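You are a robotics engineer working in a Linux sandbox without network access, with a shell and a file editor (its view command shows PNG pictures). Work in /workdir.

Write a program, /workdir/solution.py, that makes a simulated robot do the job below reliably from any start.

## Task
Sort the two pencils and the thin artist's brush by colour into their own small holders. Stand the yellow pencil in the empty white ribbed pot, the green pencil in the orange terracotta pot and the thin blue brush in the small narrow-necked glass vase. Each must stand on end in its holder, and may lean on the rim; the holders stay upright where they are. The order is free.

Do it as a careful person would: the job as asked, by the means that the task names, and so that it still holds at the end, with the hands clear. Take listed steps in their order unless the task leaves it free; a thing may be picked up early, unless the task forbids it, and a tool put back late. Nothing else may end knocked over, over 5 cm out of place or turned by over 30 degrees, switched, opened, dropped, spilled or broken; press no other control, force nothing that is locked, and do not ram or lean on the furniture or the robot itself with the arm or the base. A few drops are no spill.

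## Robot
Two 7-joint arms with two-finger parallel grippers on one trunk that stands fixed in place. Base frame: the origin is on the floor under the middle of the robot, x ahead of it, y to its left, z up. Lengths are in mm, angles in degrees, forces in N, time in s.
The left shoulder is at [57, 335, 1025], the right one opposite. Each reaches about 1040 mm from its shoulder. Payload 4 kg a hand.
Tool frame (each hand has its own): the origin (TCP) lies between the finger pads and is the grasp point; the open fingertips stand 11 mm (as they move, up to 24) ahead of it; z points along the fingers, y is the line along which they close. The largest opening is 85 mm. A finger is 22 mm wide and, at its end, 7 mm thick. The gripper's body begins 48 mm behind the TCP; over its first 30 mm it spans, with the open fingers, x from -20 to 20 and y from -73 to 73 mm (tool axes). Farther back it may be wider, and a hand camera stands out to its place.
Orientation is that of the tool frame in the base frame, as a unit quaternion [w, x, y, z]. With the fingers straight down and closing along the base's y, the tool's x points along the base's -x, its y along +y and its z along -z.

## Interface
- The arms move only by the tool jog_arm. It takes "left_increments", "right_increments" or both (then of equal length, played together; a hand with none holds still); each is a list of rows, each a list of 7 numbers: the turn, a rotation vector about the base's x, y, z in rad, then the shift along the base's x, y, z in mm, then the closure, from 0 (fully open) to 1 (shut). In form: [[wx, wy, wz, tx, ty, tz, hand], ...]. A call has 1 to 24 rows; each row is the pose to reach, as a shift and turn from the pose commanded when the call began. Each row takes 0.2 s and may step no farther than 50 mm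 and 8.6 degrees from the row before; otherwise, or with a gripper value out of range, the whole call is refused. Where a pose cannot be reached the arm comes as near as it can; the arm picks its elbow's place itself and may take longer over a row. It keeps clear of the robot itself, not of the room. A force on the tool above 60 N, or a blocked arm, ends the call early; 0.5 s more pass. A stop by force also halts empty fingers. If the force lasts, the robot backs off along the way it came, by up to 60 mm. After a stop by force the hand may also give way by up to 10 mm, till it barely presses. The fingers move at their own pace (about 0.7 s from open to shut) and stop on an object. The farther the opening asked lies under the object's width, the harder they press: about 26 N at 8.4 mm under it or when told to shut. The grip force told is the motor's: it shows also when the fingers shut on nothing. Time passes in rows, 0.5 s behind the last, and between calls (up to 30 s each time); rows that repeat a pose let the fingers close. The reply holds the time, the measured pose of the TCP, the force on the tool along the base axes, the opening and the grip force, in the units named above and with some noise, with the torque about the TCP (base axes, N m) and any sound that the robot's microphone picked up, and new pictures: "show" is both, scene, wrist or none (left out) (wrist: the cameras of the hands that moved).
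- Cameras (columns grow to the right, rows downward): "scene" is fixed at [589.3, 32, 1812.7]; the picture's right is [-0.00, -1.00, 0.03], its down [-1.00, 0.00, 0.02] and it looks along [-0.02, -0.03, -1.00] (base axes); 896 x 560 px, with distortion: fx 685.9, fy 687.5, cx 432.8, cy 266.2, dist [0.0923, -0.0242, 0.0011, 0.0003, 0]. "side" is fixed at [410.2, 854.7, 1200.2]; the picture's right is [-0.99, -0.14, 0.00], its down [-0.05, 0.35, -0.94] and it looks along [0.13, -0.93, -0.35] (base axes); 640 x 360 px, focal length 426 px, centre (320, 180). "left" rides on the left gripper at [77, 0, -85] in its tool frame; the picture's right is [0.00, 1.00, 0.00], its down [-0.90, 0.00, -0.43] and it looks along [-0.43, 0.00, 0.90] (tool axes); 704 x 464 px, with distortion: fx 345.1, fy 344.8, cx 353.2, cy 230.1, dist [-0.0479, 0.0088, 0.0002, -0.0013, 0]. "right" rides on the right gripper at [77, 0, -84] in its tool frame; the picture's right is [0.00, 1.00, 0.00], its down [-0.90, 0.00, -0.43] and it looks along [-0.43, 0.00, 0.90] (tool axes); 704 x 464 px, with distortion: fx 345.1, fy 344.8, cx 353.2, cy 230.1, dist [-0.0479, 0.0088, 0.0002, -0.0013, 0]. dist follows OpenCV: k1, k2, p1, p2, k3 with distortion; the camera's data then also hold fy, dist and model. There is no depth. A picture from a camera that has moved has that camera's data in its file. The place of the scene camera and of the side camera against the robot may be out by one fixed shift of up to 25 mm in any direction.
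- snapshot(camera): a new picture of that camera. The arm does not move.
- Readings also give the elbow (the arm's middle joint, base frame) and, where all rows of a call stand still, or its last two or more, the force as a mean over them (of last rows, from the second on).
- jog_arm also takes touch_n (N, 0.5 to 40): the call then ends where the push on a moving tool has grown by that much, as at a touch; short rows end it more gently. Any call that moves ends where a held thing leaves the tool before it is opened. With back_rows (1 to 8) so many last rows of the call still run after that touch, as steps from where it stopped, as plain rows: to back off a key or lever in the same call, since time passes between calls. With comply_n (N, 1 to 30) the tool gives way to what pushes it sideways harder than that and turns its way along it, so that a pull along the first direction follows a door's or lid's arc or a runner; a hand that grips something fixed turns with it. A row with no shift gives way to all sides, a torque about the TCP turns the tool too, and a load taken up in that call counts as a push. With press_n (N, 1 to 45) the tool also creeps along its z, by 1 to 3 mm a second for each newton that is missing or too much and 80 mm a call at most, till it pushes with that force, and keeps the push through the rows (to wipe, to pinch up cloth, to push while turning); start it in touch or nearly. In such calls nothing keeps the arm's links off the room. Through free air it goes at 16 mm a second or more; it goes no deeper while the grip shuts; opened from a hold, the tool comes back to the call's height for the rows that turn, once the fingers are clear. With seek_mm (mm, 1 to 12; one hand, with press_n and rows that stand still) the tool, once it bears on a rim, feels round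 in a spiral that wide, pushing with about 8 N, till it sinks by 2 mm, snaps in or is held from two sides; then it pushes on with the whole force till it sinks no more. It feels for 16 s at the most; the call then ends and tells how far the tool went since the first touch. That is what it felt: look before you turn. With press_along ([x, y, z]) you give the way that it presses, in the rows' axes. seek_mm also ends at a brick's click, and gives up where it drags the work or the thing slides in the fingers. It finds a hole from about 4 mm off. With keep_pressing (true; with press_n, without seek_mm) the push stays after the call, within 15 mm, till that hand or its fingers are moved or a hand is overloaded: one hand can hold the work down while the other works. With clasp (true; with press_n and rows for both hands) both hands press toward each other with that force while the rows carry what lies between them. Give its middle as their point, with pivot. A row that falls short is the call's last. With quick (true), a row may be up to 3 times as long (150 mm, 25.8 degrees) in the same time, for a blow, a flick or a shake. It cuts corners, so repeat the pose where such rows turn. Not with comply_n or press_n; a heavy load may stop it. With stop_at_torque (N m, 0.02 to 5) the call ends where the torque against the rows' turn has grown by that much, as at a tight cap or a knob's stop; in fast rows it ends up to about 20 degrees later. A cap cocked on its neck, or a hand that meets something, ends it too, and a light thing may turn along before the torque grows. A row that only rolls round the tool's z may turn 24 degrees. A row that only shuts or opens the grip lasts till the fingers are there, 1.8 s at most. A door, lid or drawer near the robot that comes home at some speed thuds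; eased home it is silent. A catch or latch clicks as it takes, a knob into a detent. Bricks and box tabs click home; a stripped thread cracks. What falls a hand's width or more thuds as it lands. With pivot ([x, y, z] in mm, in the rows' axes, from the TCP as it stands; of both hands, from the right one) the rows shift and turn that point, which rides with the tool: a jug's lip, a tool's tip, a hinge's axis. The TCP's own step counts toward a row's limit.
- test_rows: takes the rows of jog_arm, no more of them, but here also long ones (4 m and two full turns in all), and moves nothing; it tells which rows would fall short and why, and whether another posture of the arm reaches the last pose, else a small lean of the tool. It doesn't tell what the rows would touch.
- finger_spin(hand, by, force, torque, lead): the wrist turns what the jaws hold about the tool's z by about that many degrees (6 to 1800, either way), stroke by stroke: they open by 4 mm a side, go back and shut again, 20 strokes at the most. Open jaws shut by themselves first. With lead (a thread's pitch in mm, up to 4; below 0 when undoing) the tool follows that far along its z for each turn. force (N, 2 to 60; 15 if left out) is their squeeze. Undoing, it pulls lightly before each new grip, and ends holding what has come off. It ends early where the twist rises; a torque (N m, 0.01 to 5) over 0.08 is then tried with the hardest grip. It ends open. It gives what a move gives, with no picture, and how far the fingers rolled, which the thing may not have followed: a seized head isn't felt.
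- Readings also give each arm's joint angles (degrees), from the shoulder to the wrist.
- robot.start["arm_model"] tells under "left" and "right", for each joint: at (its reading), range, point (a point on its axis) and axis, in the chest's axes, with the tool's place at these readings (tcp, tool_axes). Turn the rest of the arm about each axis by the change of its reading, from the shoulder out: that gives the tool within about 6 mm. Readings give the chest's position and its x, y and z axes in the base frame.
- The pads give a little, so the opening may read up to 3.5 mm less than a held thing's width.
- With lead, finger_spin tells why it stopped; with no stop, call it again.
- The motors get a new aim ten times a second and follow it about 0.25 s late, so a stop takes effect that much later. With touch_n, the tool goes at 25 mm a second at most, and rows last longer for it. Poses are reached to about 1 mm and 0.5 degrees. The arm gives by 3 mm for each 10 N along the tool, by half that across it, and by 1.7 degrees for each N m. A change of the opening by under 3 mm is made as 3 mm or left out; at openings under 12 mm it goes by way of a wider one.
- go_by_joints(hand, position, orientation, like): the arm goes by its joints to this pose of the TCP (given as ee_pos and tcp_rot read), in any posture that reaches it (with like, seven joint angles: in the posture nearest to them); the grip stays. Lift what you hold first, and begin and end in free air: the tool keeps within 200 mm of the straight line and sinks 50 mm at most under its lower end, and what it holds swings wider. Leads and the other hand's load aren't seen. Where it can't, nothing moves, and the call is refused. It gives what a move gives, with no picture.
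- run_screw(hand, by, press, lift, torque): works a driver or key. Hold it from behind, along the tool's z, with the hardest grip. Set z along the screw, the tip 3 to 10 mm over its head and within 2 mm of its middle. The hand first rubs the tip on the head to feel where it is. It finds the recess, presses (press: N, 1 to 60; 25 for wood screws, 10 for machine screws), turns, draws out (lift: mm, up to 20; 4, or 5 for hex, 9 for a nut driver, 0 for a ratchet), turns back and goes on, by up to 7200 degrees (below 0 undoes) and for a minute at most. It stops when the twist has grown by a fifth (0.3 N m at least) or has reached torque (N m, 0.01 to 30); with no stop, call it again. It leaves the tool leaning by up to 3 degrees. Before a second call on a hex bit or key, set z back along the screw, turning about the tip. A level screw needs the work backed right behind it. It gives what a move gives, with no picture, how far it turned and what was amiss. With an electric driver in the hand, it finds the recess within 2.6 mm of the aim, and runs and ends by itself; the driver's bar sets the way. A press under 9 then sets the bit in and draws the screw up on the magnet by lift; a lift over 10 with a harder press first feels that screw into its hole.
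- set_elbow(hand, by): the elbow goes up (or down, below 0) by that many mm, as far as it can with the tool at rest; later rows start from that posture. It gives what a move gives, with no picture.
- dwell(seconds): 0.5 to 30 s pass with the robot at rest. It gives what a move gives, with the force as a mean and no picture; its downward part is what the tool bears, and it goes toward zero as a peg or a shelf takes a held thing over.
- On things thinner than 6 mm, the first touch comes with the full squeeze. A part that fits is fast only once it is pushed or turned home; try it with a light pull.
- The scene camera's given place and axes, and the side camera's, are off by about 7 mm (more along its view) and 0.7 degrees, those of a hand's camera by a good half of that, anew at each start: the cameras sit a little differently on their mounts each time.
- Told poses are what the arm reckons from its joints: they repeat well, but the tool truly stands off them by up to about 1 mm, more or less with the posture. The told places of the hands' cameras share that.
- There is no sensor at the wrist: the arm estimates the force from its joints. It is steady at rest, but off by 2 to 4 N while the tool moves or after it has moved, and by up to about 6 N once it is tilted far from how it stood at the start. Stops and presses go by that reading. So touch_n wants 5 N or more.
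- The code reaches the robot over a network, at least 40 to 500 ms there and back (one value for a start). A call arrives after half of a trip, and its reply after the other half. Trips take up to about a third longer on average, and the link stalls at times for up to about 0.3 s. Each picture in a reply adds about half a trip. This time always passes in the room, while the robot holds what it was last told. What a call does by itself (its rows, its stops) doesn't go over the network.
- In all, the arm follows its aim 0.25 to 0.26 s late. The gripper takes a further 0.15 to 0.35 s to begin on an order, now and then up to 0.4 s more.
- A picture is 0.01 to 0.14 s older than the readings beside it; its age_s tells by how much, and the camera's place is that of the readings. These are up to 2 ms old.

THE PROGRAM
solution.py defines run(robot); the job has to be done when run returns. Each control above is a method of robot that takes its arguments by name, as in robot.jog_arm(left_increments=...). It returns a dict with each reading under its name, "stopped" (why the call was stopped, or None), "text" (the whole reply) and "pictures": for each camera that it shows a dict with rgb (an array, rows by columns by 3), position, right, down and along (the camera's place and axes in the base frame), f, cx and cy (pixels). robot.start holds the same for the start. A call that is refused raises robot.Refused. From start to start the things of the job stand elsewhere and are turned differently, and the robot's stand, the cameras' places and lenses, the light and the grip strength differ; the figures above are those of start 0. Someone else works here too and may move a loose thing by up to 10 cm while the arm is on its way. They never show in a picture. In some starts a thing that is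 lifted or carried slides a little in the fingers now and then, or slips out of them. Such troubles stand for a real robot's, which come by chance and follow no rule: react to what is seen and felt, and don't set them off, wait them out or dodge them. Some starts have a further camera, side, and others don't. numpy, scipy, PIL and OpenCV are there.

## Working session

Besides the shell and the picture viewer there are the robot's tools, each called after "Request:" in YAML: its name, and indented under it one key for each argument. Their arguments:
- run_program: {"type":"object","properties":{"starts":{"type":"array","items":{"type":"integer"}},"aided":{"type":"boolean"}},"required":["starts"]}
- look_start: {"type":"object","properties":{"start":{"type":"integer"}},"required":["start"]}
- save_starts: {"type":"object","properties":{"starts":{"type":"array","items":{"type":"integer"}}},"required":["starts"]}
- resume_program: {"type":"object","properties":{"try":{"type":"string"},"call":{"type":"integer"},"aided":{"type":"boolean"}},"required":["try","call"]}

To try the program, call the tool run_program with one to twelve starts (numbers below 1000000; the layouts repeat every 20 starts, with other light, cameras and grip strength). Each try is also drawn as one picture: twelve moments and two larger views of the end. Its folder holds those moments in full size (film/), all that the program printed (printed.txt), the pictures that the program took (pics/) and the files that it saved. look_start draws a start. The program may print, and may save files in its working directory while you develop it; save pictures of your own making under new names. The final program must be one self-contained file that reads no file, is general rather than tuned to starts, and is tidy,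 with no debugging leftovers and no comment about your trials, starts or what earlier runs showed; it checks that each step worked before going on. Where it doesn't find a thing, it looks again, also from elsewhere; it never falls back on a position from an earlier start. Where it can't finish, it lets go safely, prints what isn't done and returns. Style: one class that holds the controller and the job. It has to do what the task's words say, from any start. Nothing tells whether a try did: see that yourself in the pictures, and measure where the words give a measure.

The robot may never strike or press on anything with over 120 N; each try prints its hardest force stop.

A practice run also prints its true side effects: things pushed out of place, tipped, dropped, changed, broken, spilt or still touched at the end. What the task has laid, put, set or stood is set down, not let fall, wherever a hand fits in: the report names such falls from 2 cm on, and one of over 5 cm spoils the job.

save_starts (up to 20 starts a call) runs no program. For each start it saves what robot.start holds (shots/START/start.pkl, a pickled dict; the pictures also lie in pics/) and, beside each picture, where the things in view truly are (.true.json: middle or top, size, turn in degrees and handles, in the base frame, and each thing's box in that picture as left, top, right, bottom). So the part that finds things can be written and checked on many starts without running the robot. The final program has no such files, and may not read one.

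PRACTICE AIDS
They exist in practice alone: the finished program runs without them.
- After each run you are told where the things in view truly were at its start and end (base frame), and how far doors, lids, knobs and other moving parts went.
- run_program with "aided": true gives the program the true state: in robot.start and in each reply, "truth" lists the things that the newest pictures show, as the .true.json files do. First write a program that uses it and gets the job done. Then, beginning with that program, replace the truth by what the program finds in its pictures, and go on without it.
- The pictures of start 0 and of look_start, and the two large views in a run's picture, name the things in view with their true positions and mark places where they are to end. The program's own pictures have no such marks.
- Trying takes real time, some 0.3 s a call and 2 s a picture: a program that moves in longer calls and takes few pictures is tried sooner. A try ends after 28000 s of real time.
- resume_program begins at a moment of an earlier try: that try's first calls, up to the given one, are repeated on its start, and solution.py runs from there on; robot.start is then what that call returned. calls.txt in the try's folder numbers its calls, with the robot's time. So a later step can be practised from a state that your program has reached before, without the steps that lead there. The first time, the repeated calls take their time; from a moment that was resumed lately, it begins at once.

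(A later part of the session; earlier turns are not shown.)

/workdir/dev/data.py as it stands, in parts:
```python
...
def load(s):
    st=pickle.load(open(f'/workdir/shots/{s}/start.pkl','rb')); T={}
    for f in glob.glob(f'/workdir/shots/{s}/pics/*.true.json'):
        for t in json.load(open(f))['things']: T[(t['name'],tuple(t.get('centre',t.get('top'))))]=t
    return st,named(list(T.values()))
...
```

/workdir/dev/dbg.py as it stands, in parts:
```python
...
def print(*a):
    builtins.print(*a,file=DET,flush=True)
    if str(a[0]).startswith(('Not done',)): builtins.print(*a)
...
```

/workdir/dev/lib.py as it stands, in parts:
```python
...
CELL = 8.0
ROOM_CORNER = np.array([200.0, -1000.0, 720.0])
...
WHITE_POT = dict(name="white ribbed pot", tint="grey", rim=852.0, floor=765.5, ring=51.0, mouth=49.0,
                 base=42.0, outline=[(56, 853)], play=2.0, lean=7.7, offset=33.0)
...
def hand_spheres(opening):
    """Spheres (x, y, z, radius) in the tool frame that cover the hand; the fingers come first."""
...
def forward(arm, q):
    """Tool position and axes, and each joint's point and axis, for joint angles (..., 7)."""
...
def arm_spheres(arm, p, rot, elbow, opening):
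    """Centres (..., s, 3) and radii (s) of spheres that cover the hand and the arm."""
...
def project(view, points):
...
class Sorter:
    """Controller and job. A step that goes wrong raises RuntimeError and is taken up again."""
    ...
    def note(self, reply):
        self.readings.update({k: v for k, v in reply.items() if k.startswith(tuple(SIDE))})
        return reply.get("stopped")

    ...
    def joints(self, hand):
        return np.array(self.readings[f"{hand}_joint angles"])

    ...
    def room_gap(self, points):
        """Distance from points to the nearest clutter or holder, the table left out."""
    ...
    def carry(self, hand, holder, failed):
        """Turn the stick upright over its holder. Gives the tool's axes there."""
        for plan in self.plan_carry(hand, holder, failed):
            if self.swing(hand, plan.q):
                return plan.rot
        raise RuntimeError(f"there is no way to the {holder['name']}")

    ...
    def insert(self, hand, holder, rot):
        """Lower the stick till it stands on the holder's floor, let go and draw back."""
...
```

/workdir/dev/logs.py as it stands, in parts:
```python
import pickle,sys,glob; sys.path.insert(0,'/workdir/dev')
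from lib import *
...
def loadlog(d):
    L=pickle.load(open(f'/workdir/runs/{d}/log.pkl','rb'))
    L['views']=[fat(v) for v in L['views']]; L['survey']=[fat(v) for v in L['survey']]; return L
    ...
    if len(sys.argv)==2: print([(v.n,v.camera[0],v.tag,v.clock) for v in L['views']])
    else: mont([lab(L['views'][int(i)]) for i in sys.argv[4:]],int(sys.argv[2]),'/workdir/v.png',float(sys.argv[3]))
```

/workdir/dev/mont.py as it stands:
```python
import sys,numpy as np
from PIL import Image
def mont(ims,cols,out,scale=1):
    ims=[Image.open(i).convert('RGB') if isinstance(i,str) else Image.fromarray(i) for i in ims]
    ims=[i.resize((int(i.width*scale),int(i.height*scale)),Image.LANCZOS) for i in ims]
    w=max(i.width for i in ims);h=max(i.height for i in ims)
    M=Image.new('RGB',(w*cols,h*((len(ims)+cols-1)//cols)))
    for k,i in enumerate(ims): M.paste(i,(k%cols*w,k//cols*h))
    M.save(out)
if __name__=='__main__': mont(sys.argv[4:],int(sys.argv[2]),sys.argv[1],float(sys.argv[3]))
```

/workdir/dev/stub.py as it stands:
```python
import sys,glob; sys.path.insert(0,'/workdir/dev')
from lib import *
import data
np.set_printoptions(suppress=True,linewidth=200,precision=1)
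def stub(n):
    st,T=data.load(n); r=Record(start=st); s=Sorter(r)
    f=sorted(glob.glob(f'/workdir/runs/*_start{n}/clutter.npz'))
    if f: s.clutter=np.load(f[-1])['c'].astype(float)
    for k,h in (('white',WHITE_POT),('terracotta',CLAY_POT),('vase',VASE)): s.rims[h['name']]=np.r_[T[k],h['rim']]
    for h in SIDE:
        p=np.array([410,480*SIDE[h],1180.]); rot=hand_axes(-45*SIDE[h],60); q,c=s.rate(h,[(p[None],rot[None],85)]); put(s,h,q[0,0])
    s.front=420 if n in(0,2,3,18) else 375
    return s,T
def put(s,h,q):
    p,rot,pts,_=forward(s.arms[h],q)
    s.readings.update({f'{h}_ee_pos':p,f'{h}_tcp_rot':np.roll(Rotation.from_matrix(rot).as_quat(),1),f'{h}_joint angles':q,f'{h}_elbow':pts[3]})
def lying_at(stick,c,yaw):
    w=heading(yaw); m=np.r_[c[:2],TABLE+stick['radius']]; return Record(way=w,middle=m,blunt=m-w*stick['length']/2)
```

View /workdir/runs/023_start109/film.png

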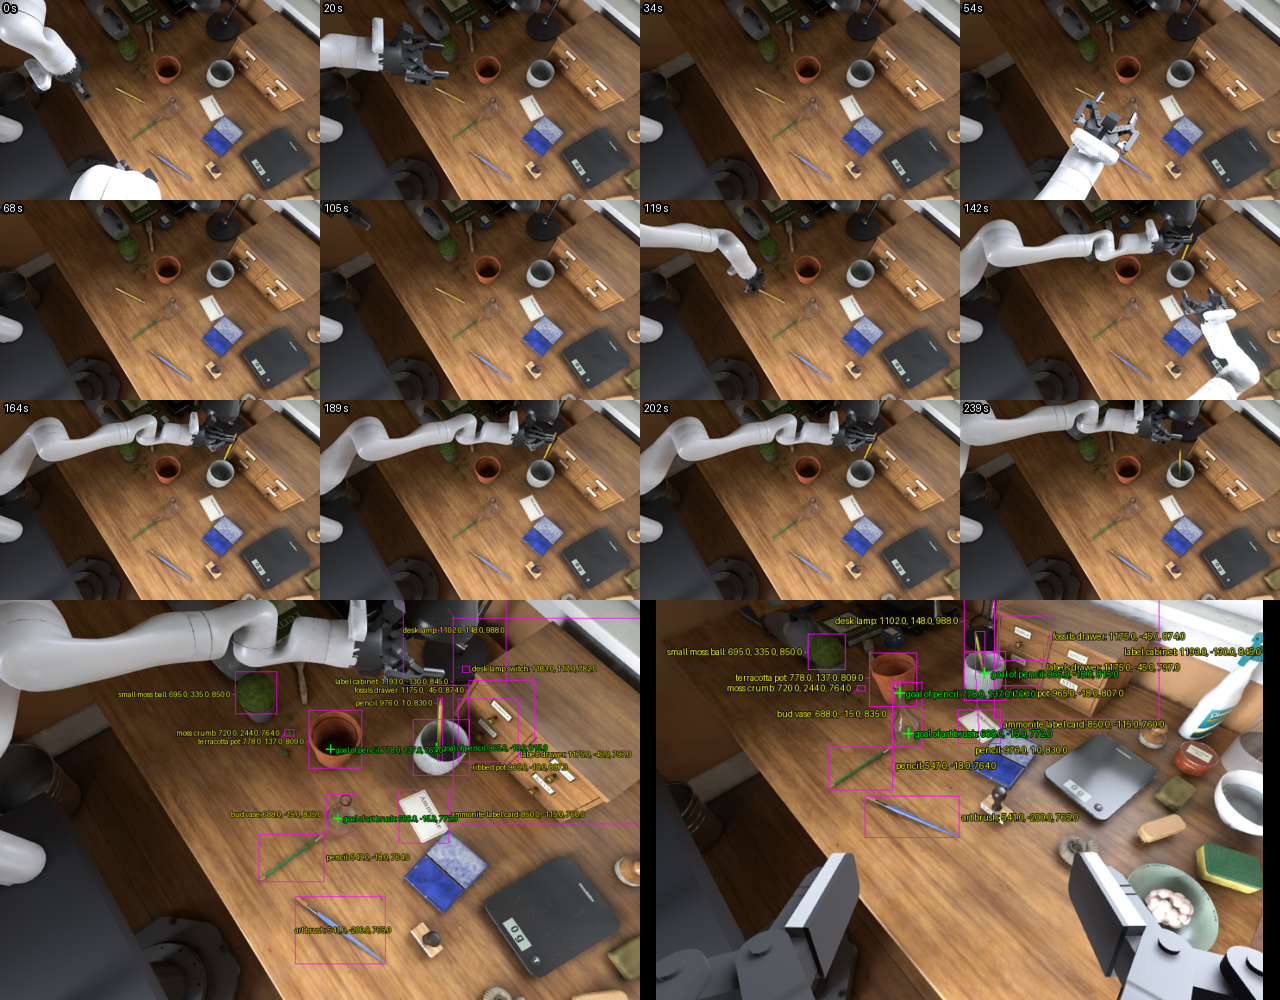

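```bash
cd /workdir; cat dev/logs.py; cat > dev/cmap.py <<'E'
import sys; sys.path.insert(0,'/workdir/dev')
from logs import *
ims=[]
for r in sys.argv[1:]:
    c=np.load(f'/workdir/runs/{r}/clutter.npz')['c'].astype(float); solid=c<=0
    top=np.where(solid.any(2),720+8*(99-np.argmax(solid[...,::-1],2)),760)
    im=cv2.applyColorMap(np.uint8(np.clip((top-760)/2.2,0,255)),cv2.COLORMAP_TURBO)[::-1,::-1][15:150,35:215]
    im=cv2.resize(im,None,fx=3.5,fy=3.5,interpolation=cv2.INTER_NEAREST)
    px=lambda x,y:(int(((1000-y)/8-35)*3.5),int(((1480-x)/8-15)*3.5))
    for x in range(400,1400,200): cv2.putText(im,str(x),px(x,715),0,.4,(255,255,255))
    for y in range(-600,700,200): cv2.putText(im,str(y),px(290,y),0,.4,(255,255,255))
    L=pickle.load(open(f'/workdir/runs/{r}/log.pkl','rb'))
    for k,v in L['rims'].items(): cv2.circle(im,px(*v[:2]),10,(255,255,255))
    ims.append(im)
while len(ims)%2: ims.append(ims[0]*0)
cv2.imwrite('/workdir/v.png',np.vstack([np.hstack(ims[i:i+2]) for i in range(0,len(ims),2)]))
E
ls runs | grep "start9$\|start29$\|start2$\|start42$"; python3 dev/cmap.py 023_start109 018_start29 023_start102 022_start42
```

```text
import pickle,sys,glob; sys.path.insert(0,'/workdir/dev')
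from lib import *
from mont import mont
np.set_printoptions(suppress=True,linewidth=200,precision=1)
def fat(d):
    v=Record(**d); v.rgb=cv2.imdecode(v.rgb,1)
    v.clear=make_view(dict(rgb=v.rgb,position=v.position,right=v.axes[:,0],down=v.axes[:,1],along=v.axes[:,2],f=v.focal[0],cx=v.centre[0],cy=v.centre[1]),v.camera).clear
    return v
def loadlog(d):
    L=pickle.load(open(f'/workdir/runs/{d}/log.pkl','rb'))
    L['views']=[fat(v) for v in L['views']]; L['survey']=[fat(v) for v in L['survey']]; return L
def lab(v):
    im=v.rgb.copy(); cv2.putText(im,f'{v.n} {v.camera} {v.tag} {v.clock}',(4,18),0,.6,(255,255,0),2); return im
if __name__=='__main__':
    L=loadlog(sys.argv[1])
    if len(sys.argv)==2: print([(v.n,v.camera[0],v.tag,v.clock) for v in L['views']])
    else: mont([lab(L['views'][int(i)]) for i in sys.argv[4:]],int(sys.argv[2]),'/workdir/v.png',float(sys.argv[3]))
008_start2
009_start2
011_start2
016_start9
018_start29
022_start42
```

View /workdir/v.png

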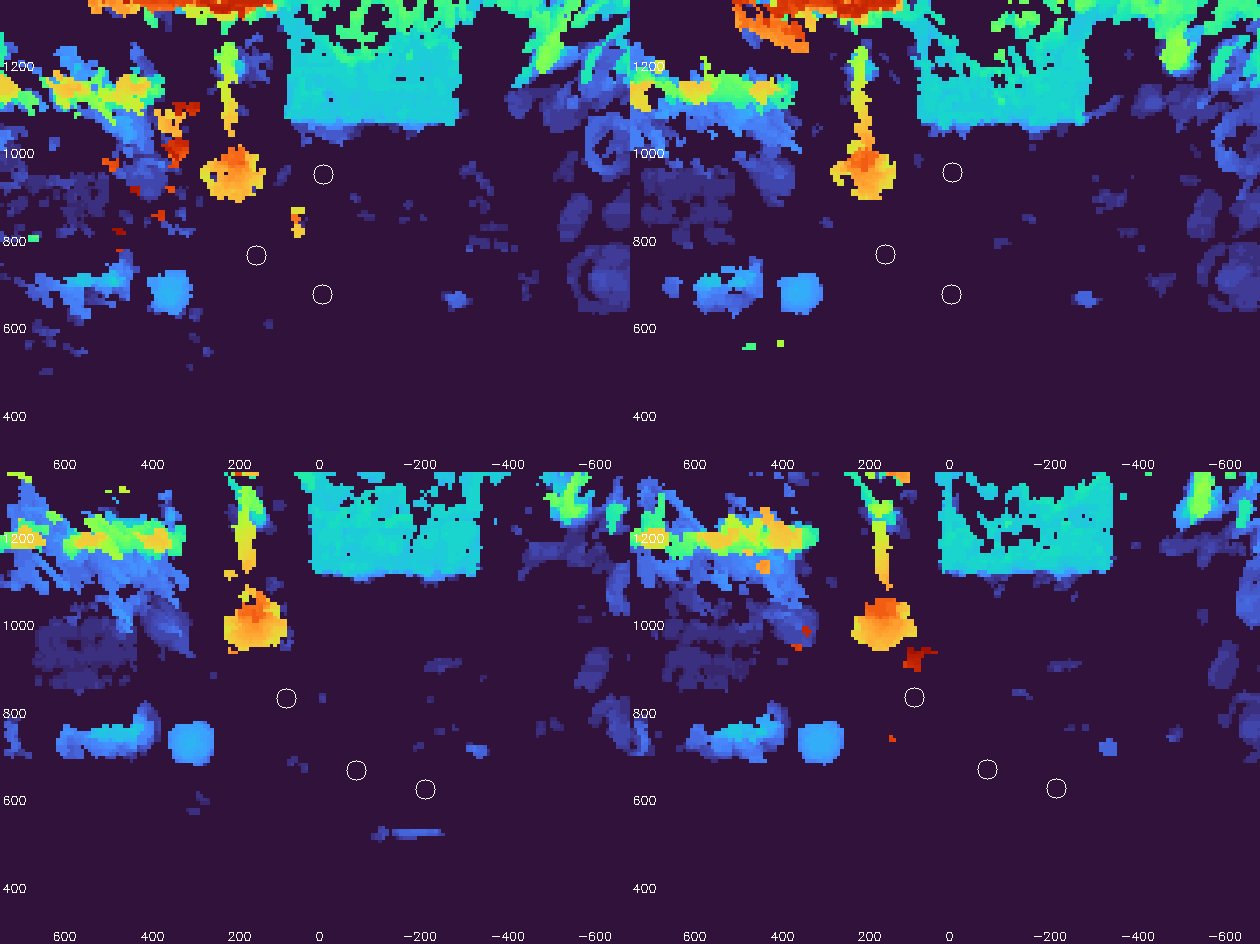

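```bash
cd /workdir; sed -n 38,62p runs/023_start109/calls.txt | cut -c1-200; tail -8 runs/023_start109/calls.txt | cut -c1-200; python3 dev/logs.py 023_start109; python3 - <<'E'
import sys; sys.path.insert(0,'/workdir/dev')
from logs import *
L=loadlog('023_start109')
for v in L['views'][18:]:
    if v.camera=='right': print(v.n,v.tag,v.poses['left'][0],v.poses['left'][1][:,2].round(2).tolist(),v.poses['left'][1][:,0].round(2).tolist())
E
grep -v "confirm" runs/018_start29/detail.txt | head -14 | cut -c1-200; python3 dev/logs.py 023_start109 2 0.9 18 21 22 23
```

```text
38 108.5 s go_by_joints
39 112.3 s go_by_joints
40 116.1 s go_by_joints
41 116.3 s snapshot
42 118.8 s jog_arm
43 119.0 s snapshot
44 120.1 s jog_arm
45 122.4 s jog_arm
46 124.9 s jog_arm
47 126.2 s jog_arm
48 128.4 s jog_arm
49 130.4 s go_by_joints
50 134.0 s go_by_joints
51 137.5 s go_by_joints
52 141.9 s go_by_joints
53 142.1 s snapshot
54 143.4 s jog_arm
55 144.3 s jog_arm
56 148.6 s go_by_joints
57 148.8 s snapshot
58 149.2 s snapshot
59 152.7 s go_by_joints
60 156.1 s go_by_joints
61 156.3 s snapshot
62 158.3 s jog_arm
86 198.2 s jog_arm
87 202.4 s go_by_joints
88 202.6 s snapshot
89 203.0 s snapshot
90 231.2 s jog_arm
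91 233.5 s jog_arm
92 236.4 s jog_arm
93 239.2 s jog_arm
[(0, 'l', 'survey', 5.8), (1, 'l', 'survey', 15.0), (2, 'l', 'survey', 17.0), (3, 'l', 'survey', 23.5), (4, 'l', 'survey', 25.4), (5, 'l', 'survey', 33.5), (6, 'r', 'survey', 39.7), (7, 'r', 'survey', 48.9), (8, 'r', 'survey', 50.7), (9, 'r', 'survey', 57.5), (10, 'r', 'survey', 59.4), (11, 'r', 'survey', 67.6), (12, 's', 'survey', 67.6), (13, 'l', 'overview', 67.6), (14, 'r', 'overview', 67.6), (15, 's', 'overview', 67.6), (16, 'l', 'pick', 116.1), (17, 'l', 'look_between_fingers', 118.8), (18, 'r', 'aim', 141.9), (19, 'r', 'stand', 148.6), (20, 's', 'stand', 148.6), (21, 'r', 'aim', 156.1), (22, 'r', 'stand', 163.3), (23, 's', 'stand', 163.3), (24, 'r', 'aim', 169.4), (25, 'r', 'stand', 175.9), (26, 's', 'stand', 175.9), (27, 'r', 'aim', 182.8), (28, 'r', 'stand', 189.1), (29, 's', 'stand', 189.1), (30, 'r', 'aim', 195.6), (31, 'r', 'stand', 202.4), (32, 's', 'stand', 202.4)]
18 aim [ 961.3   35.2 1021.1] [0.89, -0.42, -0.17] [0.21, 0.05, 0.98]
19 stand [ 962.7   36.3 1019.8] [0.9, -0.41, -0.16] [0.2, 0.04, 0.98]
21 aim [ 971.4   28.4 1038.3] [0.8, -0.58, -0.16] [0.18, -0.02, 0.98]
22 stand [ 972.3   31.  1023.1] [0.79, -0.59, -0.16] [0.2, -0.0, 0.98]
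24 aim [ 973.3   32.6 1025.6] [0.79, -0.59, -0.15] [0.2, 0.01, 0.98]
25 stand [ 972.7   33.  1024.8] [0.79, -0.59, -0.16] [0.2, -0.01, 0.98]
27 aim [ 973.3   33.8 1026.8] [0.79, -0.59, -0.16] [0.2, 0.0, 0.98]
28 stand [ 972.6   33.8 1024.6] [0.79, -0.59, -0.16] [0.19, -0.01, 0.98]
30 aim [ 972.8   33.2 1026.1] [0.79, -0.59, -0.15] [0.2, 0.01, 0.98]
31 stand [ 973.1   32.8 1025.1] [0.79, -0.59, -0.16] [0.2, -0.01, 0.98]
survey 71.3 cpu 30 15 {'white ribbed pot': array([963.3, -18.4, 852. ]), 'terracotta pot': array([778.4, 135.4, 857. ]), 'glass vase': array([687.7, -15.1, 909. ])}
 127.1 close_views (array([963.3, -18.4, 852. ]), [16, 17])
 146.6 close_views (array([540., 230., 820.]), [18, 19])
 146.6 locate_stick ('yellow', '[575.6 161.1 763.8] 115.5 up -0')
 146.6 plan_pick [('l', 0, 10, 2.7), ('l', 0, 20, 3.6), ('l', 0, 0, 4.5), ('l', 0, 30, 4.8)]
 172.6 lower (-0.0, [0.1, 1.7, 2.1])
 179.3 pick ('left', 37.6, 'w=6.8 tip [-134.8   45.8] ang 80.0 mid [574.8 157.5 863. ]')
   REFUSED left [  29.    46.6   19.3   53.6  100.   -22.1 -102.5] it found no way there; nothing moved
   REFUSED left [  29.    46.6   19.3   53.6  100.   -22.1 -102.5] it found no way there; nothing moved
   REFUSED left [  26.1   64.3   32.6   31.6   94.1  -28.5 -112.1] it found no way there; nothing moved
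 194.9 carry ('w=6.5 tip [-134.8   45.8] ang 80.0 mid [992.8  10.4 967.7]', [0.96, -0.03, -0.29])
 198.9 check_rim [964.3 -18.5 852. ]
 198.9 measure_hold (True, 'w=6.5 tip [-135.7   50.3] ang 79.9 mid [996.3  10.  965.7]', [[994, 10, 968]], 22)
 201.6 check_rim [964.9 -18.2 852. ]
```

View /workdir/v.png

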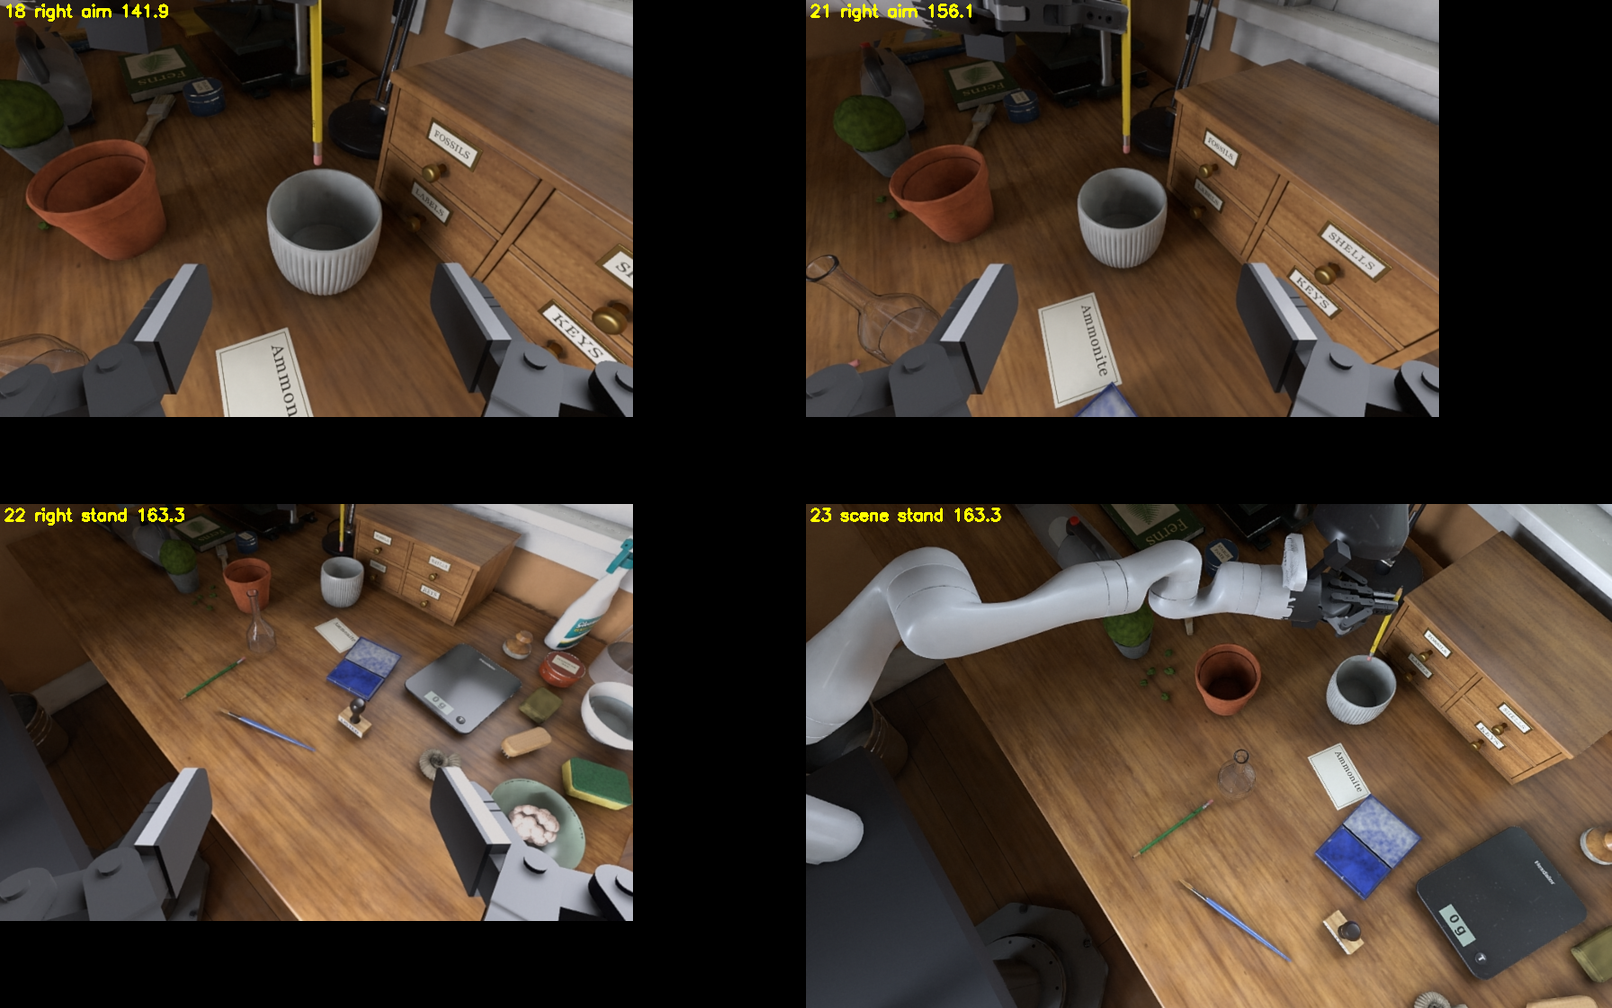

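```bash
cd /workdir; cat > solution.py <<'E'
def run(robot):
    s=robot.start
    print({k:v for k,v in s.items() if k.startswith('left')})
    for rows in ([[0,0,0,0,0,-7,1],[0,0,0,0,0,-14,1]],[[0,0,0,4,0,0,1],[0,0,0,8,0,0,1]],[[0,0,0,0,6,0,1],[0,0,0,0,12,0,1]]):
        print(robot.test_rows(left_increments=rows)['text'])
        r=robot.jog_arm(left_increments=rows); print(r['text'][:700])
E
```

```text
(no output)
```

Request:
resume_program:
  try: "023_start109"
  call: 60

```text
start 109: the program ran to its end; ended at 161 s after 6 calls; force stops 0; side effects: desk lamp is still touched; pencil is still touched; picture: runs/024_start109/film.png
truly, at the start (base frame, mm): pencil middle [575.0, 160.0, 764.0], turned 116.0 degrees; ribbed pot middle [965.0, -18.0, 807.0], turned 8.0 degrees; pencil middle [547.0, -18.0, 764.0], turned -180.0 degrees; spare pot top [778.0, 137.0, 767.0], turned -111.0 degrees; art brush middle [541.0, -200.0, 765.0], turned 110.0 degrees; bud vase top [688.0, -15.0, 772.0], turned 74.0 degrees; small moss ball middle [695.0, 335.0, 850.0], turned -90.0 degrees; moss crumb middle [664.0, 253.0, 763.0], turned -22.0 degrees; moss crumb middle [682.0, 203.0, 764.0], turned -59.0 degrees; bud vase middle [688.0, -15.0, 835.0], turned 74.0 degrees; moss crumb middle [690.0, 265.0, 764.0], turned 2.0 degrees; grey pot middle [695.0, 335.0, 791.0], turned -90.0 degrees; rubber stamp middle [675.0, -320.0, 799.0], turned -90.0 degrees; moss crumb middle [720.0, 244.0, 764.0], turned -75.0 degrees
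truly, at the end (base frame, mm): pencil middle [995.0, 21.0, 969.0], turned 66.0 degrees; ribbed pot middle [965.0, -18.0, 807.0], turned 8.0 degrees; pencil middle [547.0, -18.0, 764.0], turned -180.0 degrees; spare pot top [778.0, 137.0, 767.0], turned -111.0 degrees; art brush middle [541.0, -200.0, 765.0], turned 110.0 degrees; bud vase top [688.0, -15.0, 772.0], turned 74.0 degrees; ink pad lid middle [840.0, -233.0, 775.0], turned to 172.0 degrees (shut 0.0, open 172.0); fossils drawer middle [1175.0, -45.0, 874.0], slid to 0.0 (shut 0.0, open 150.0); desk lamp middle [1106.0, 150.0, 988.0], turned -78.0 degrees; ink pad middle [765.0, -245.0, 766.0], turned -81.0 degrees; ammonite label card middle [850.0, -115.0, 760.0], turned -101.0 degrees; labels drawer middle [1175.0, -45.0, 797.0], slid to 0.0 (shut 0.0, open 150.0); terracotta pot middle [778.0, 137.0, 809.0], turned -111.0 degrees; rubber stamp middle [675.0, -320.0, 799.0], turned -90.0 degrees; label cabinet middle [1193.0, -130.0, 845.0], turned -90.0 degrees; specimen scale middle [915.0, -425.0, 769.0], turned -97.0 degrees
truly, parts that move: hand vacuum power button slides from 0 (shut) to 2 (open) mm: -0 at the start, -0 to -0 on the way, -0 at the end; specimen scale tare button slides from 0 (shut) to 2 (open) mm: -0 at the start, -0 to -0 on the way, -0 at the end; fossils drawer slides from 0 (shut) to 150 (open) mm: 0 at the start, 0 to 0 on the way, 0 at the end; labels drawer slides from 0 (shut) to 150 (open) mm: 0 at the start, 0 to 0 on the way, 0 at the end; desk lamp switch slides from 0 (shut) to 2 (open) mm: -0 at the start, -0 to -0 on the way, -0 at the end; shells drawer slides from 0 (shut) to 150 (open) mm: 0 at the start, 0 to 0 on the way, 0 at the end; ink pad lid turns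 from 0 (shut) to 172 (open) degrees: 172 at the start, 172 to 172 on the way, 172 at the end
{'left_ee_pos': [971.4, 28.4, 1038.4], 'left_tcp_rot': [0.228, 0.733, -0.2, 0.608], 'left_force': [-16.7, -6.6, 12.6], 'left_ft_torque': [1.04, -0.3, 1.3], 'left_gripper_width': 6.8, 'left_grip_force': 36.1, 'left_joint angles': [10.3, 65.4, 0.0, 45.8, 67.4, -27.5, -66.0], 'left_elbow': [437.0, 267.1, 1200.1]}
every row is in reach
clock: 157.5
left_ee_pos: [971.4, 28.3, 1022.8]
left_tcp_rot: [0.23, 0.734, -0.2, 0.608]
left_force: [-15.0, -7.0, 13.1]
left_ft_torque: [1.03, -0.11, 1.29]
left_gripper_width: 6.8
left_grip_force: 36.5
left_joint angles: [10.2, 66.5, -0.5, 46.2, 65.1, -27.9, -63.0]
left_elbow: [440.9, 266.9, 1192.0]
right_ee_pos: [859.7, -205.9, 1016.1]
right_tcp_rot: [-0.281, 0.718, 0.414, 0.484]
right_force: [2.6, -1.9, 0.2]
right_ft_torque: [0.24, 0.41, 0.08]
right_gripper_width: 85.2
right_grip_force: 0.0
right_joint angles: [-12.0, 61.6, -3.4, 45.9, -70.2, 65.1, 99.6]
right_elbow: [420.9, -412.0, 1225.0]
left joints allow a turn about the tool's z of: [330.0, -110.0]
chest position: [-0.9, -0.0, 1024.9
every row is in reach
clock: 159.0
left_ee_pos: [979.5, 27.6, 1022.8]
left_tcp_rot: [0.23, 0.734, -0.2, 0.607]
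left_force: [-13.9, -7.8, 13.0]
left_ft_torque: [1.19, -0.08, 1.19]
left_gripper_width: 6.8
left_grip_force: 36.7
left_joint angles: [10.3, 68.0, 0.2, 42.8, 68.6, -27.5, -67.6]
left_elbow: [445.0, 265.9, 1183.0]
right_ee_pos: [859.8, -205.9, 1016.2]
right_tcp_rot: [-0.281, 0.718, 0.414, 0.484]
right_force: [1.5, -1.1, 1.3]
right_ft_torque: [0.02, 0.46, -0.09]
right_gripper_width: 85.2
right_grip_force: 0.1
right_joint angles: [-12.0, 61.6, -3.4, 45.9, -70.2, 65.1, 99.6]
right_elbow: [420.9, -412.0, 1225.0]
left joints allow a turn about the tool's z of: [320.0, -100.0]
chest position: [-0.8, -0.0, 1024.9
every row is in reach
clock: 160.4
left_ee_pos: [978.9, 37.8, 1024.0]
left_tcp_rot: [0.227, 0.732, -0.201, 0.609]
left_force: [-16.2, -8.3, 13.7]
left_ft_torque: [1.22, -0.27, 1.4]
left_gripper_width: 6.8
left_grip_force: 35.7
left_joint angles: [9.4, 67.4, 0.0, 43.9, 68.0, -28.3, -66.0]
left_elbow: [443.9, 271.8, 1185.9]
right_ee_pos: [859.6, -205.9, 1016.2]
right_tcp_rot: [-0.281, 0.718, 0.414, 0.484]
right_force: [1.5, -1.2, 1.3]
right_ft_torque: [0.03, 0.47, -0.1]
right_gripper_width: 85.2
right_grip_force: 0.0
right_joint angles: [-12.0, 61.6, -3.4, 45.9, -70.2, 65.1, 99.6]
right_elbow: [420.9, -412.0, 1225.0]
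left joints allow a turn about the tool's z of: [320.0, -100.0]
chest position: [-1.0, -0.0, 1024.9
```

```bash
cd /workdir; cat > dev/lampv.py <<'E'
import sys; sys.path.insert(0,'/workdir/dev')
from logs import *
r=sys.argv[1]; L=loadlog(r); c=np.load(f'/workdir/runs/{r}/clutter.npz')['c'].astype(float)
idx=np.argwhere(c<=0); P=ROOM_CORNER+(idx+.5)*CELL; P=P[(P[:,2]>1000)&(P[:,0]<1100)]
S=L['survey']; ims=[]
for v in [S[i] for i in (3,5,9,11,14)]:
    im=v.rgb.copy(); im=np.uint8(np.sqrt(im/255)*255); 
    for (x,y),z in zip(project(v,P),P[:,2]): cv2.circle(im,(int(x),int(y)),0,(255,0,0) if z<1100 else (0,255,0))
    ims.append(cv2.resize(im,(704,464)))
v=L['views'][23]; im=np.uint8(np.sqrt(v.rgb/255)*255); p,R=v.poses['left']; H=hand_spheres(7); C=p+H[:,:3]@R.T
for (x,y),cc,rr in zip(project(v,C),C,H[:,3]): cv2.circle(im,(int(x),int(y)),int(rr*v.focal[0]/((cc-v.position)@v.axes[:,2])),(255,255,0))
ims.append(cv2.resize(im[:232,400:752],(704,464)))
cells=((C-ROOM_CORNER)//CELL).astype(int); print(np.c_[H,C,c[tuple(cells.T)]-H[:,3]])
Q=P[np.linalg.norm(P[:,:2]-(950,200),axis=1)<110]
for z in np.unique(Q[:,2]): q=Q[Q[:,2]==z]; print(z,len(q),q.min(0)[:2],q.max(0)[:2])
mont(ims,2,'/workdir/v.png',1)
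E
python3 dev/lampv.py 023_start109
```

```text
[[   0.     9.5   12.    12.   976.3   16.2 1022.3  106.4]
 [   0.     9.5   -4.    12.   963.6   25.7 1024.8   87.7]
 [   0.     9.5  -20.    12.   951.    35.2 1027.4   74.9]
 [   0.    -9.5   12.    12.   987.3   31.5 1020.1   98.8]
 [   0.    -9.5   -4.    12.   974.7   41.  1022.6   87.1]
 [   0.    -9.5  -20.    12.   962.    50.5 1025.2   79. ]
 [   0.    35.8  -48.    18.   913.6   30.7 1034.9   44.4]
 [   0.    52.6  -70.    18.   886.5   30.1 1040.3   28.6]
 [   0.    26.   -85.    18.   890.1   60.4 1039.6   35.1]
 [   0.   -35.8  -48.    18.   955.2   88.2 1026.6   47.3]
 [   0.   -52.6  -70.    18.   947.6  114.8 1028.1   39.4]
 [   0.   -26.   -85.    18.   920.3  102.3 1033.6   41. ]
 [   0.     0.   -62.    22.   923.3   67.7 1033.    44.6]
 [   0.     0.  -125.    41.   873.6  105.1 1043.    28.8]
 [ -40.     0.  -106.    29.   880.7   93.9 1000.7   63.7]
 [  79.     0.  -105.    22.   904.9   93.2 1117.2   17.1]
 [  52.     0.  -120.    14.   887.8  102.1 1093.2   30. ]
 [  56.    24.  -157.    27.   845.4  104.7 1105.7   26.1]
 [  56.   -24.  -157.    27.   873.3  143.3 1100.2    9.8]
 [   0.     0.  -175.    43.   834.1  134.7 1050.9   47.7]
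 [   0.     0.  -215.    43.   802.5  158.4 1057.3   70.6]
 [   0.     0.  -255.    47.   771.   182.1 1063.6   95.9]
 [   0.     0.  -310.    68.   727.5  214.7 1072.4  115.5]]
1068.0 6 [988. 132.] [996. 156.]
1076.0 5 [996. 132.] [1004.  156.]
1084.0 9 [948. 132.] [1004.  252.]
1092.0 43 [916. 124.] [1004.  260.]
1100.0 66 [916. 116.] [1004.  260.]
1108.0 65 [916. 116.] [1004.  260.]
1116.0 60 [916. 124.] [1004.  252.]
1124.0 63 [908. 124.] [1004.  244.]
1132.0 67 [900. 124.] [1052.  236.]
1140.0 79 [900. 124.] [1052.  236.]
1148.0 61 [908. 132.] [1028.  228.]
1156.0 50 [932. 148.] [1028.  228.]
1164.0 40 [948. 156.] [1012.  220.]
1172.0 34 [948. 156.] [1012.  220.]
1180.0 29 [972. 156.] [1020.  212.]
1188.0 22 [980. 164.] [1020.  212.]
1196.0 28 [980. 164.] [1020.  212.]
1204.0 18 [988. 164.] [1020.  204.]
1212.0 2 [988. 164.] [988. 172.]
```

View /workdir/v.png

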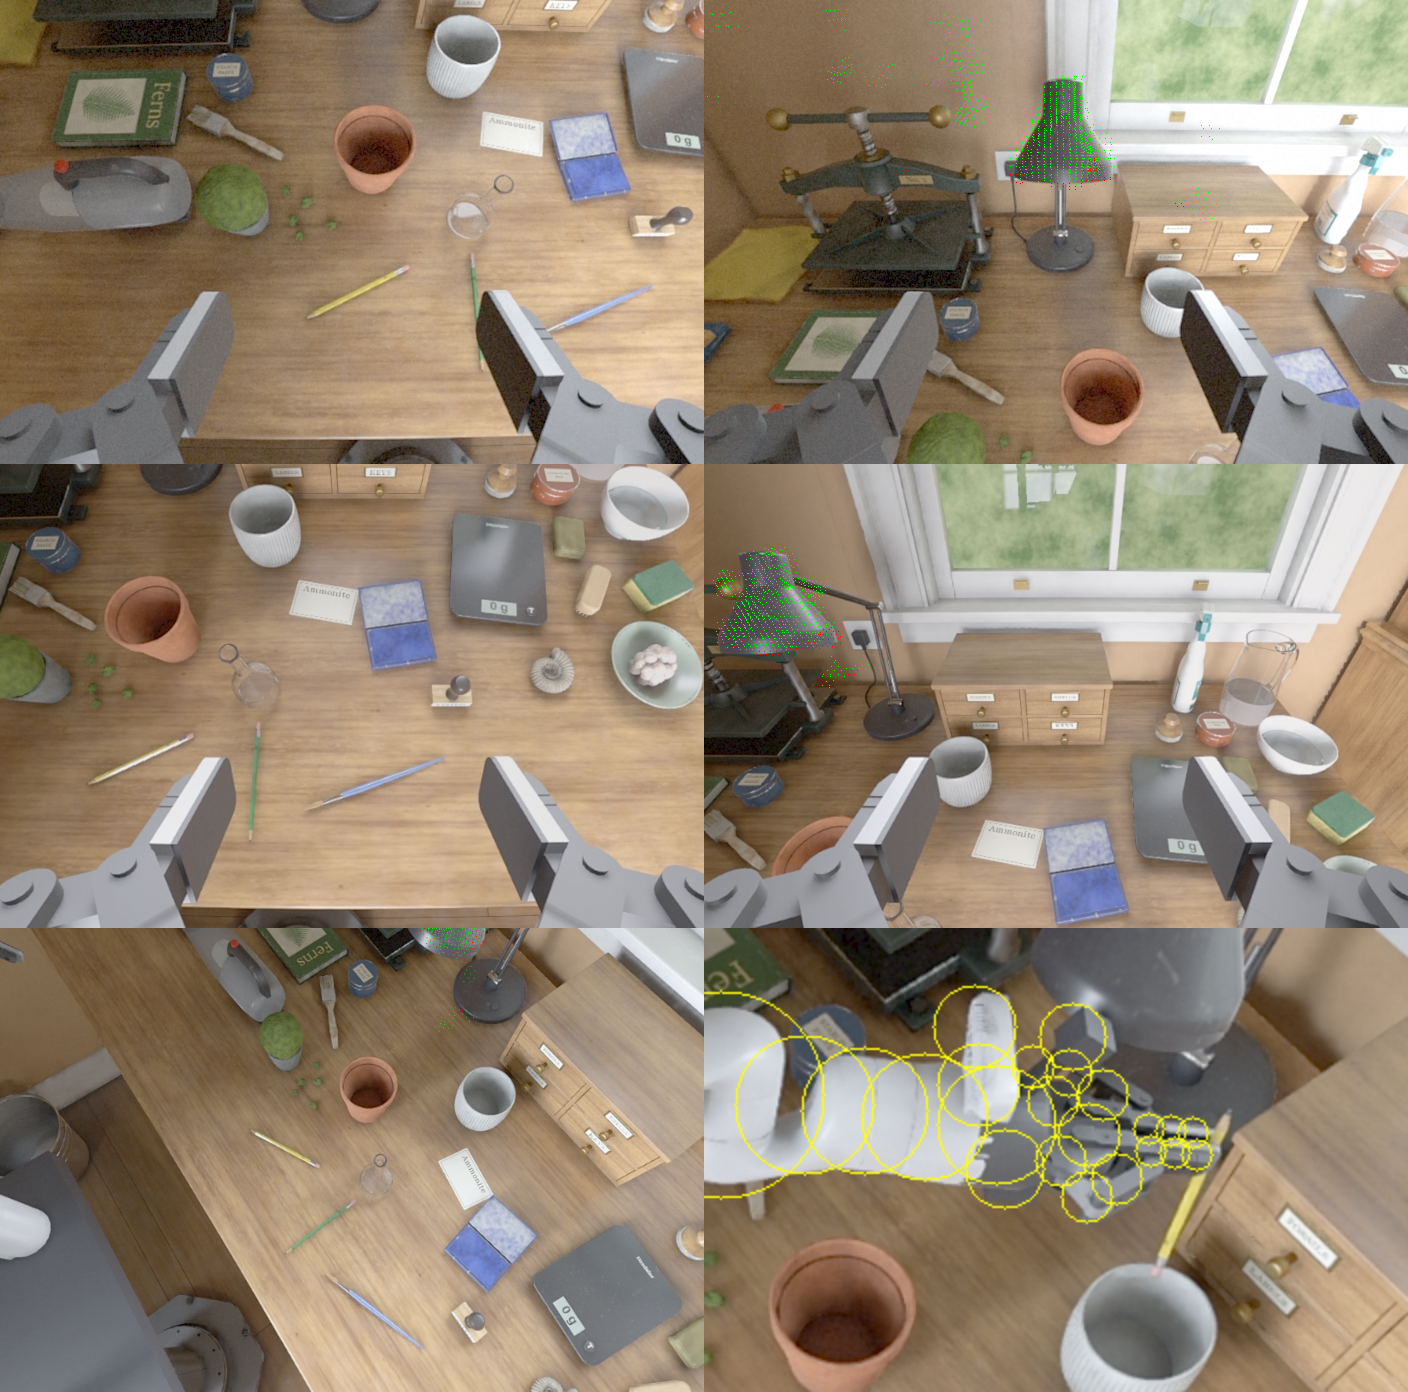

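```bash
cd /workdir; cat dev/feas3.py | head -40; cat > dev/probe.py <<'E'

import pickle
np.set_printoptions(suppress=True,linewidth=200,precision=0)
def run(robot):
    st=pickle.load(open('/workdir/shots/9/start.pkl','rb')); keep=robot.start
    class R: start=st; Refused=robot.Refused
    s=Sorter(R); s.robot=robot; s.note(keep); s.closure['left']=1.0
    L=pickle.load(open('/workdir/runs/023_start109/log.pkl','rb'))
    s.clutter=np.load('/workdir/runs/023_start109/clutter.npz')['c'].astype(float); s.rims=L['rims']; s.front=340
    H=L['views'][18]['held']['left']; s.held['left']=Record(**H)
    _go=Sorter.go
    def gaps(a,b):
        q=np.linspace(a,b,9); p,rot,pts,_=forward(s.arms['left'],q); C,r=arm_spheres(s.arms['left'],p,rot,pts[:,3],7)
        g=s.room_gap(C)-r; return g.min(1),g.argmin(1),p[[4,8]]
    def go(s,h,q):
        a=s.joints(h); _go(s,h,q); print('asked',q,'got',s.joints(h),'F',s.readings['left_force']); print('  plan',*gaps(a,q)[:2],'\n  real',*gaps(a,s.joints(h)))
    Sorter.go=go
    print(s.joints('left')); s.carry('left',WHITE_POT,[])
E
cat dev/lib.py dev/probe.py > solution.py; ls shots | tr '\n' ' '
```

```text
from stub import *
import time
for n in range(int(sys.argv[1]),20,2):
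    row=[]
    for k,(stick,holder) in enumerate(JOBS):
        for hand in SIDE:
            s,T=stub(n); ly=lying_at(stick,np.array([520.,100*SIDE[hand]]),90*SIDE[hand])
            p,rot,hold=s.grip_pose(stick,ly,False,20); q,c=s.rate(hand,[((p+100*UP)[None],rot[None],8)]); put(s,hand,q[0,0]); s.held[hand]=hold; s.readings[hand+'_gripper_width']=8
            t=time.time(); P=s.plan_carry(hand,holder,[]); t=time.time()-t
            st=s.plan_stand(hand,hold,holder)[2].min()
            row.append(f'{hand[0]} {st:4.1f}/'+(f'{P[0].cost:4.1f}/{s.plan_aim(hand,holder,P[0].q)[0].cost:3.1f}/{len(P)}' if P else '   none   '))
    print(n,' | '.join(row),round(t,1),flush=True)
0 1 10 11 12 13 14 15 16 17 18 19 2 3 4 5 6 7 8 9 
```

Request:
resume_program:
  try: "023_start109"
  call: 48

```text
start 109: the program ran to its end; ended at 138 s after 3 calls; force stops 0; side effects: pencil is still touched; picture: runs/025_start109/film.png
truly, at the start (base frame, mm): pencil middle [575.0, 160.0, 764.0], turned 116.0 degrees; ribbed pot middle [965.0, -18.0, 807.0], turned 8.0 degrees; pencil middle [547.0, -18.0, 764.0], turned -180.0 degrees; spare pot top [778.0, 137.0, 767.0], turned -111.0 degrees; art brush middle [541.0, -200.0, 765.0], turned 110.0 degrees; bud vase top [688.0, -15.0, 772.0], turned 74.0 degrees; small moss ball middle [695.0, 335.0, 850.0], turned -90.0 degrees; moss crumb middle [664.0, 253.0, 763.0], turned -22.0 degrees; moss crumb middle [682.0, 203.0, 764.0], turned -59.0 degrees; bud vase middle [688.0, -15.0, 835.0], turned 74.0 degrees; moss crumb middle [690.0, 265.0, 764.0], turned 2.0 degrees; grey pot middle [695.0, 335.0, 791.0], turned -90.0 degrees; rubber stamp middle [675.0, -320.0, 799.0], turned -90.0 degrees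; moss crumb middle [720.0, 244.0, 764.0], turned -75.0 degrees
truly, at the end (base frame, mm): pencil middle [980.0, 20.0, 967.0], turned 66.0 degrees; ribbed pot middle [965.0, -18.0, 807.0], turned 8.0 degrees; pencil middle [547.0, -18.0, 764.0], turned -180.0 degrees; spare pot top [778.0, 137.0, 767.0], turned -111.0 degrees; art brush middle [541.0, -200.0, 765.0], turned 110.0 degrees; bud vase top [688.0, -15.0, 772.0], turned 74.0 degrees; fossils drawer middle [1175.0, -45.0, 874.0], slid to 0.0 (shut 0.0, open 150.0); desk lamp middle [1081.0, 190.0, 988.0], turned -90.0 degrees; terracotta pot middle [778.0, 137.0, 809.0], turned -111.0 degrees; labels drawer middle [1175.0, -45.0, 797.0], slid to 0.0 (shut 0.0, open 150.0); ammonite label card middle [850.0, -115.0, 760.0], turned -101.0 degrees; desk lamp switch middle [1153.0, 143.0, 782.0], slid to -0.0 (shut 0.0, open 2.0); label cabinet middle [1193.0, -130.0, 845.0], turned -90.0 degrees; bud vase middle [688.0, -15.0, 835.0], turned 74.0 degrees; shells drawer middle [1175.0, -215.0, 874.0], slid to 0.0 (shut 0.0, open 150.0); ink pad lid middle [840.0, -233.0, 775.0], turned to 172.0 degrees (shut 0.0, open 172.0)
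truly, parts that move: hand vacuum power button slides from 0 (shut) to 2 (open) mm: -0 at the start, -0 to -0 on the way, -0 at the end; specimen scale tare button slides from 0 (shut) to 2 (open) mm: -0 at the start, -0 to -0 on the way, -0 at the end; fossils drawer slides from 0 (shut) to 150 (open) mm: 0 at the start, 0 to 0 on the way, 0 at the end; labels drawer slides from 0 (shut) to 150 (open) mm: 0 at the start, 0 to 0 on the way, 0 at the end; desk lamp switch slides from 0 (shut) to 2 (open) mm: -0 at the start, -0 to -0 on the way, -0 at the end; shells drawer slides from 0 (shut) to 150 (open) mm: 0 at the start, 0 to 0 on the way, 0 at the end; ink pad lid turns from 0 (shut) to 172 (open) degrees: 172 at the start, 172 to 172 on the way, 172 at the end
[  11.   32.    4.   96.  -14.   48. -115.]
asked [  11.   13.    0.   93.   -9.   68. -124.] got [  13.   13.    3.   93.  -10.   69. -123.] F [0.3, 1.3, -1.0]
  plan [ 66.  84. 106. 129. 147. 171. 188. 207. 230.] [0 0 0 0 0 0 0 0 0] 
  real [ 66.  81. 106. 129. 147. 171. 188. 207. 230.] [0 0 0 0 0 0 0 0 0] [[ 518.  203.  969.]
 [ 471.  207. 1045.]]
asked [ 14.  37.   1.  75.  11.  24. -79.] got [ 14.  37.   2.  74.  11.  24. -79.] F [-4.8, -1.9, 1.6]
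  plan [230. 200. 170. 155. 142. 131. 138. 115.  93.] [0 0 0 3 3 3 3 6 7] 
  real [230. 200. 170. 155. 142. 131. 138. 115.  85.] [0 0 0 3 3 3 3 6 7] [[ 654.  212. 1024.]
 [ 810.  187. 1022.]]
asked [ 15.  62.   0.  56.  31. -21. -36.] got [ 15.  62.   1.  56.  32. -21. -37.] F [-2.0, -3.0, 4.8]
  plan [85. 75. 54. 35.  6.  3.  2. 18.  3.] [ 7  7  6 15 15 15  7 17 17] 
  real [85. 75. 54. 35.  7.  3.  2. 17.  3.] [ 7  7  6 15 15 15  7 15 17] [[ 919.  125. 1027.]
 [ 963.   35. 1022.]]
```

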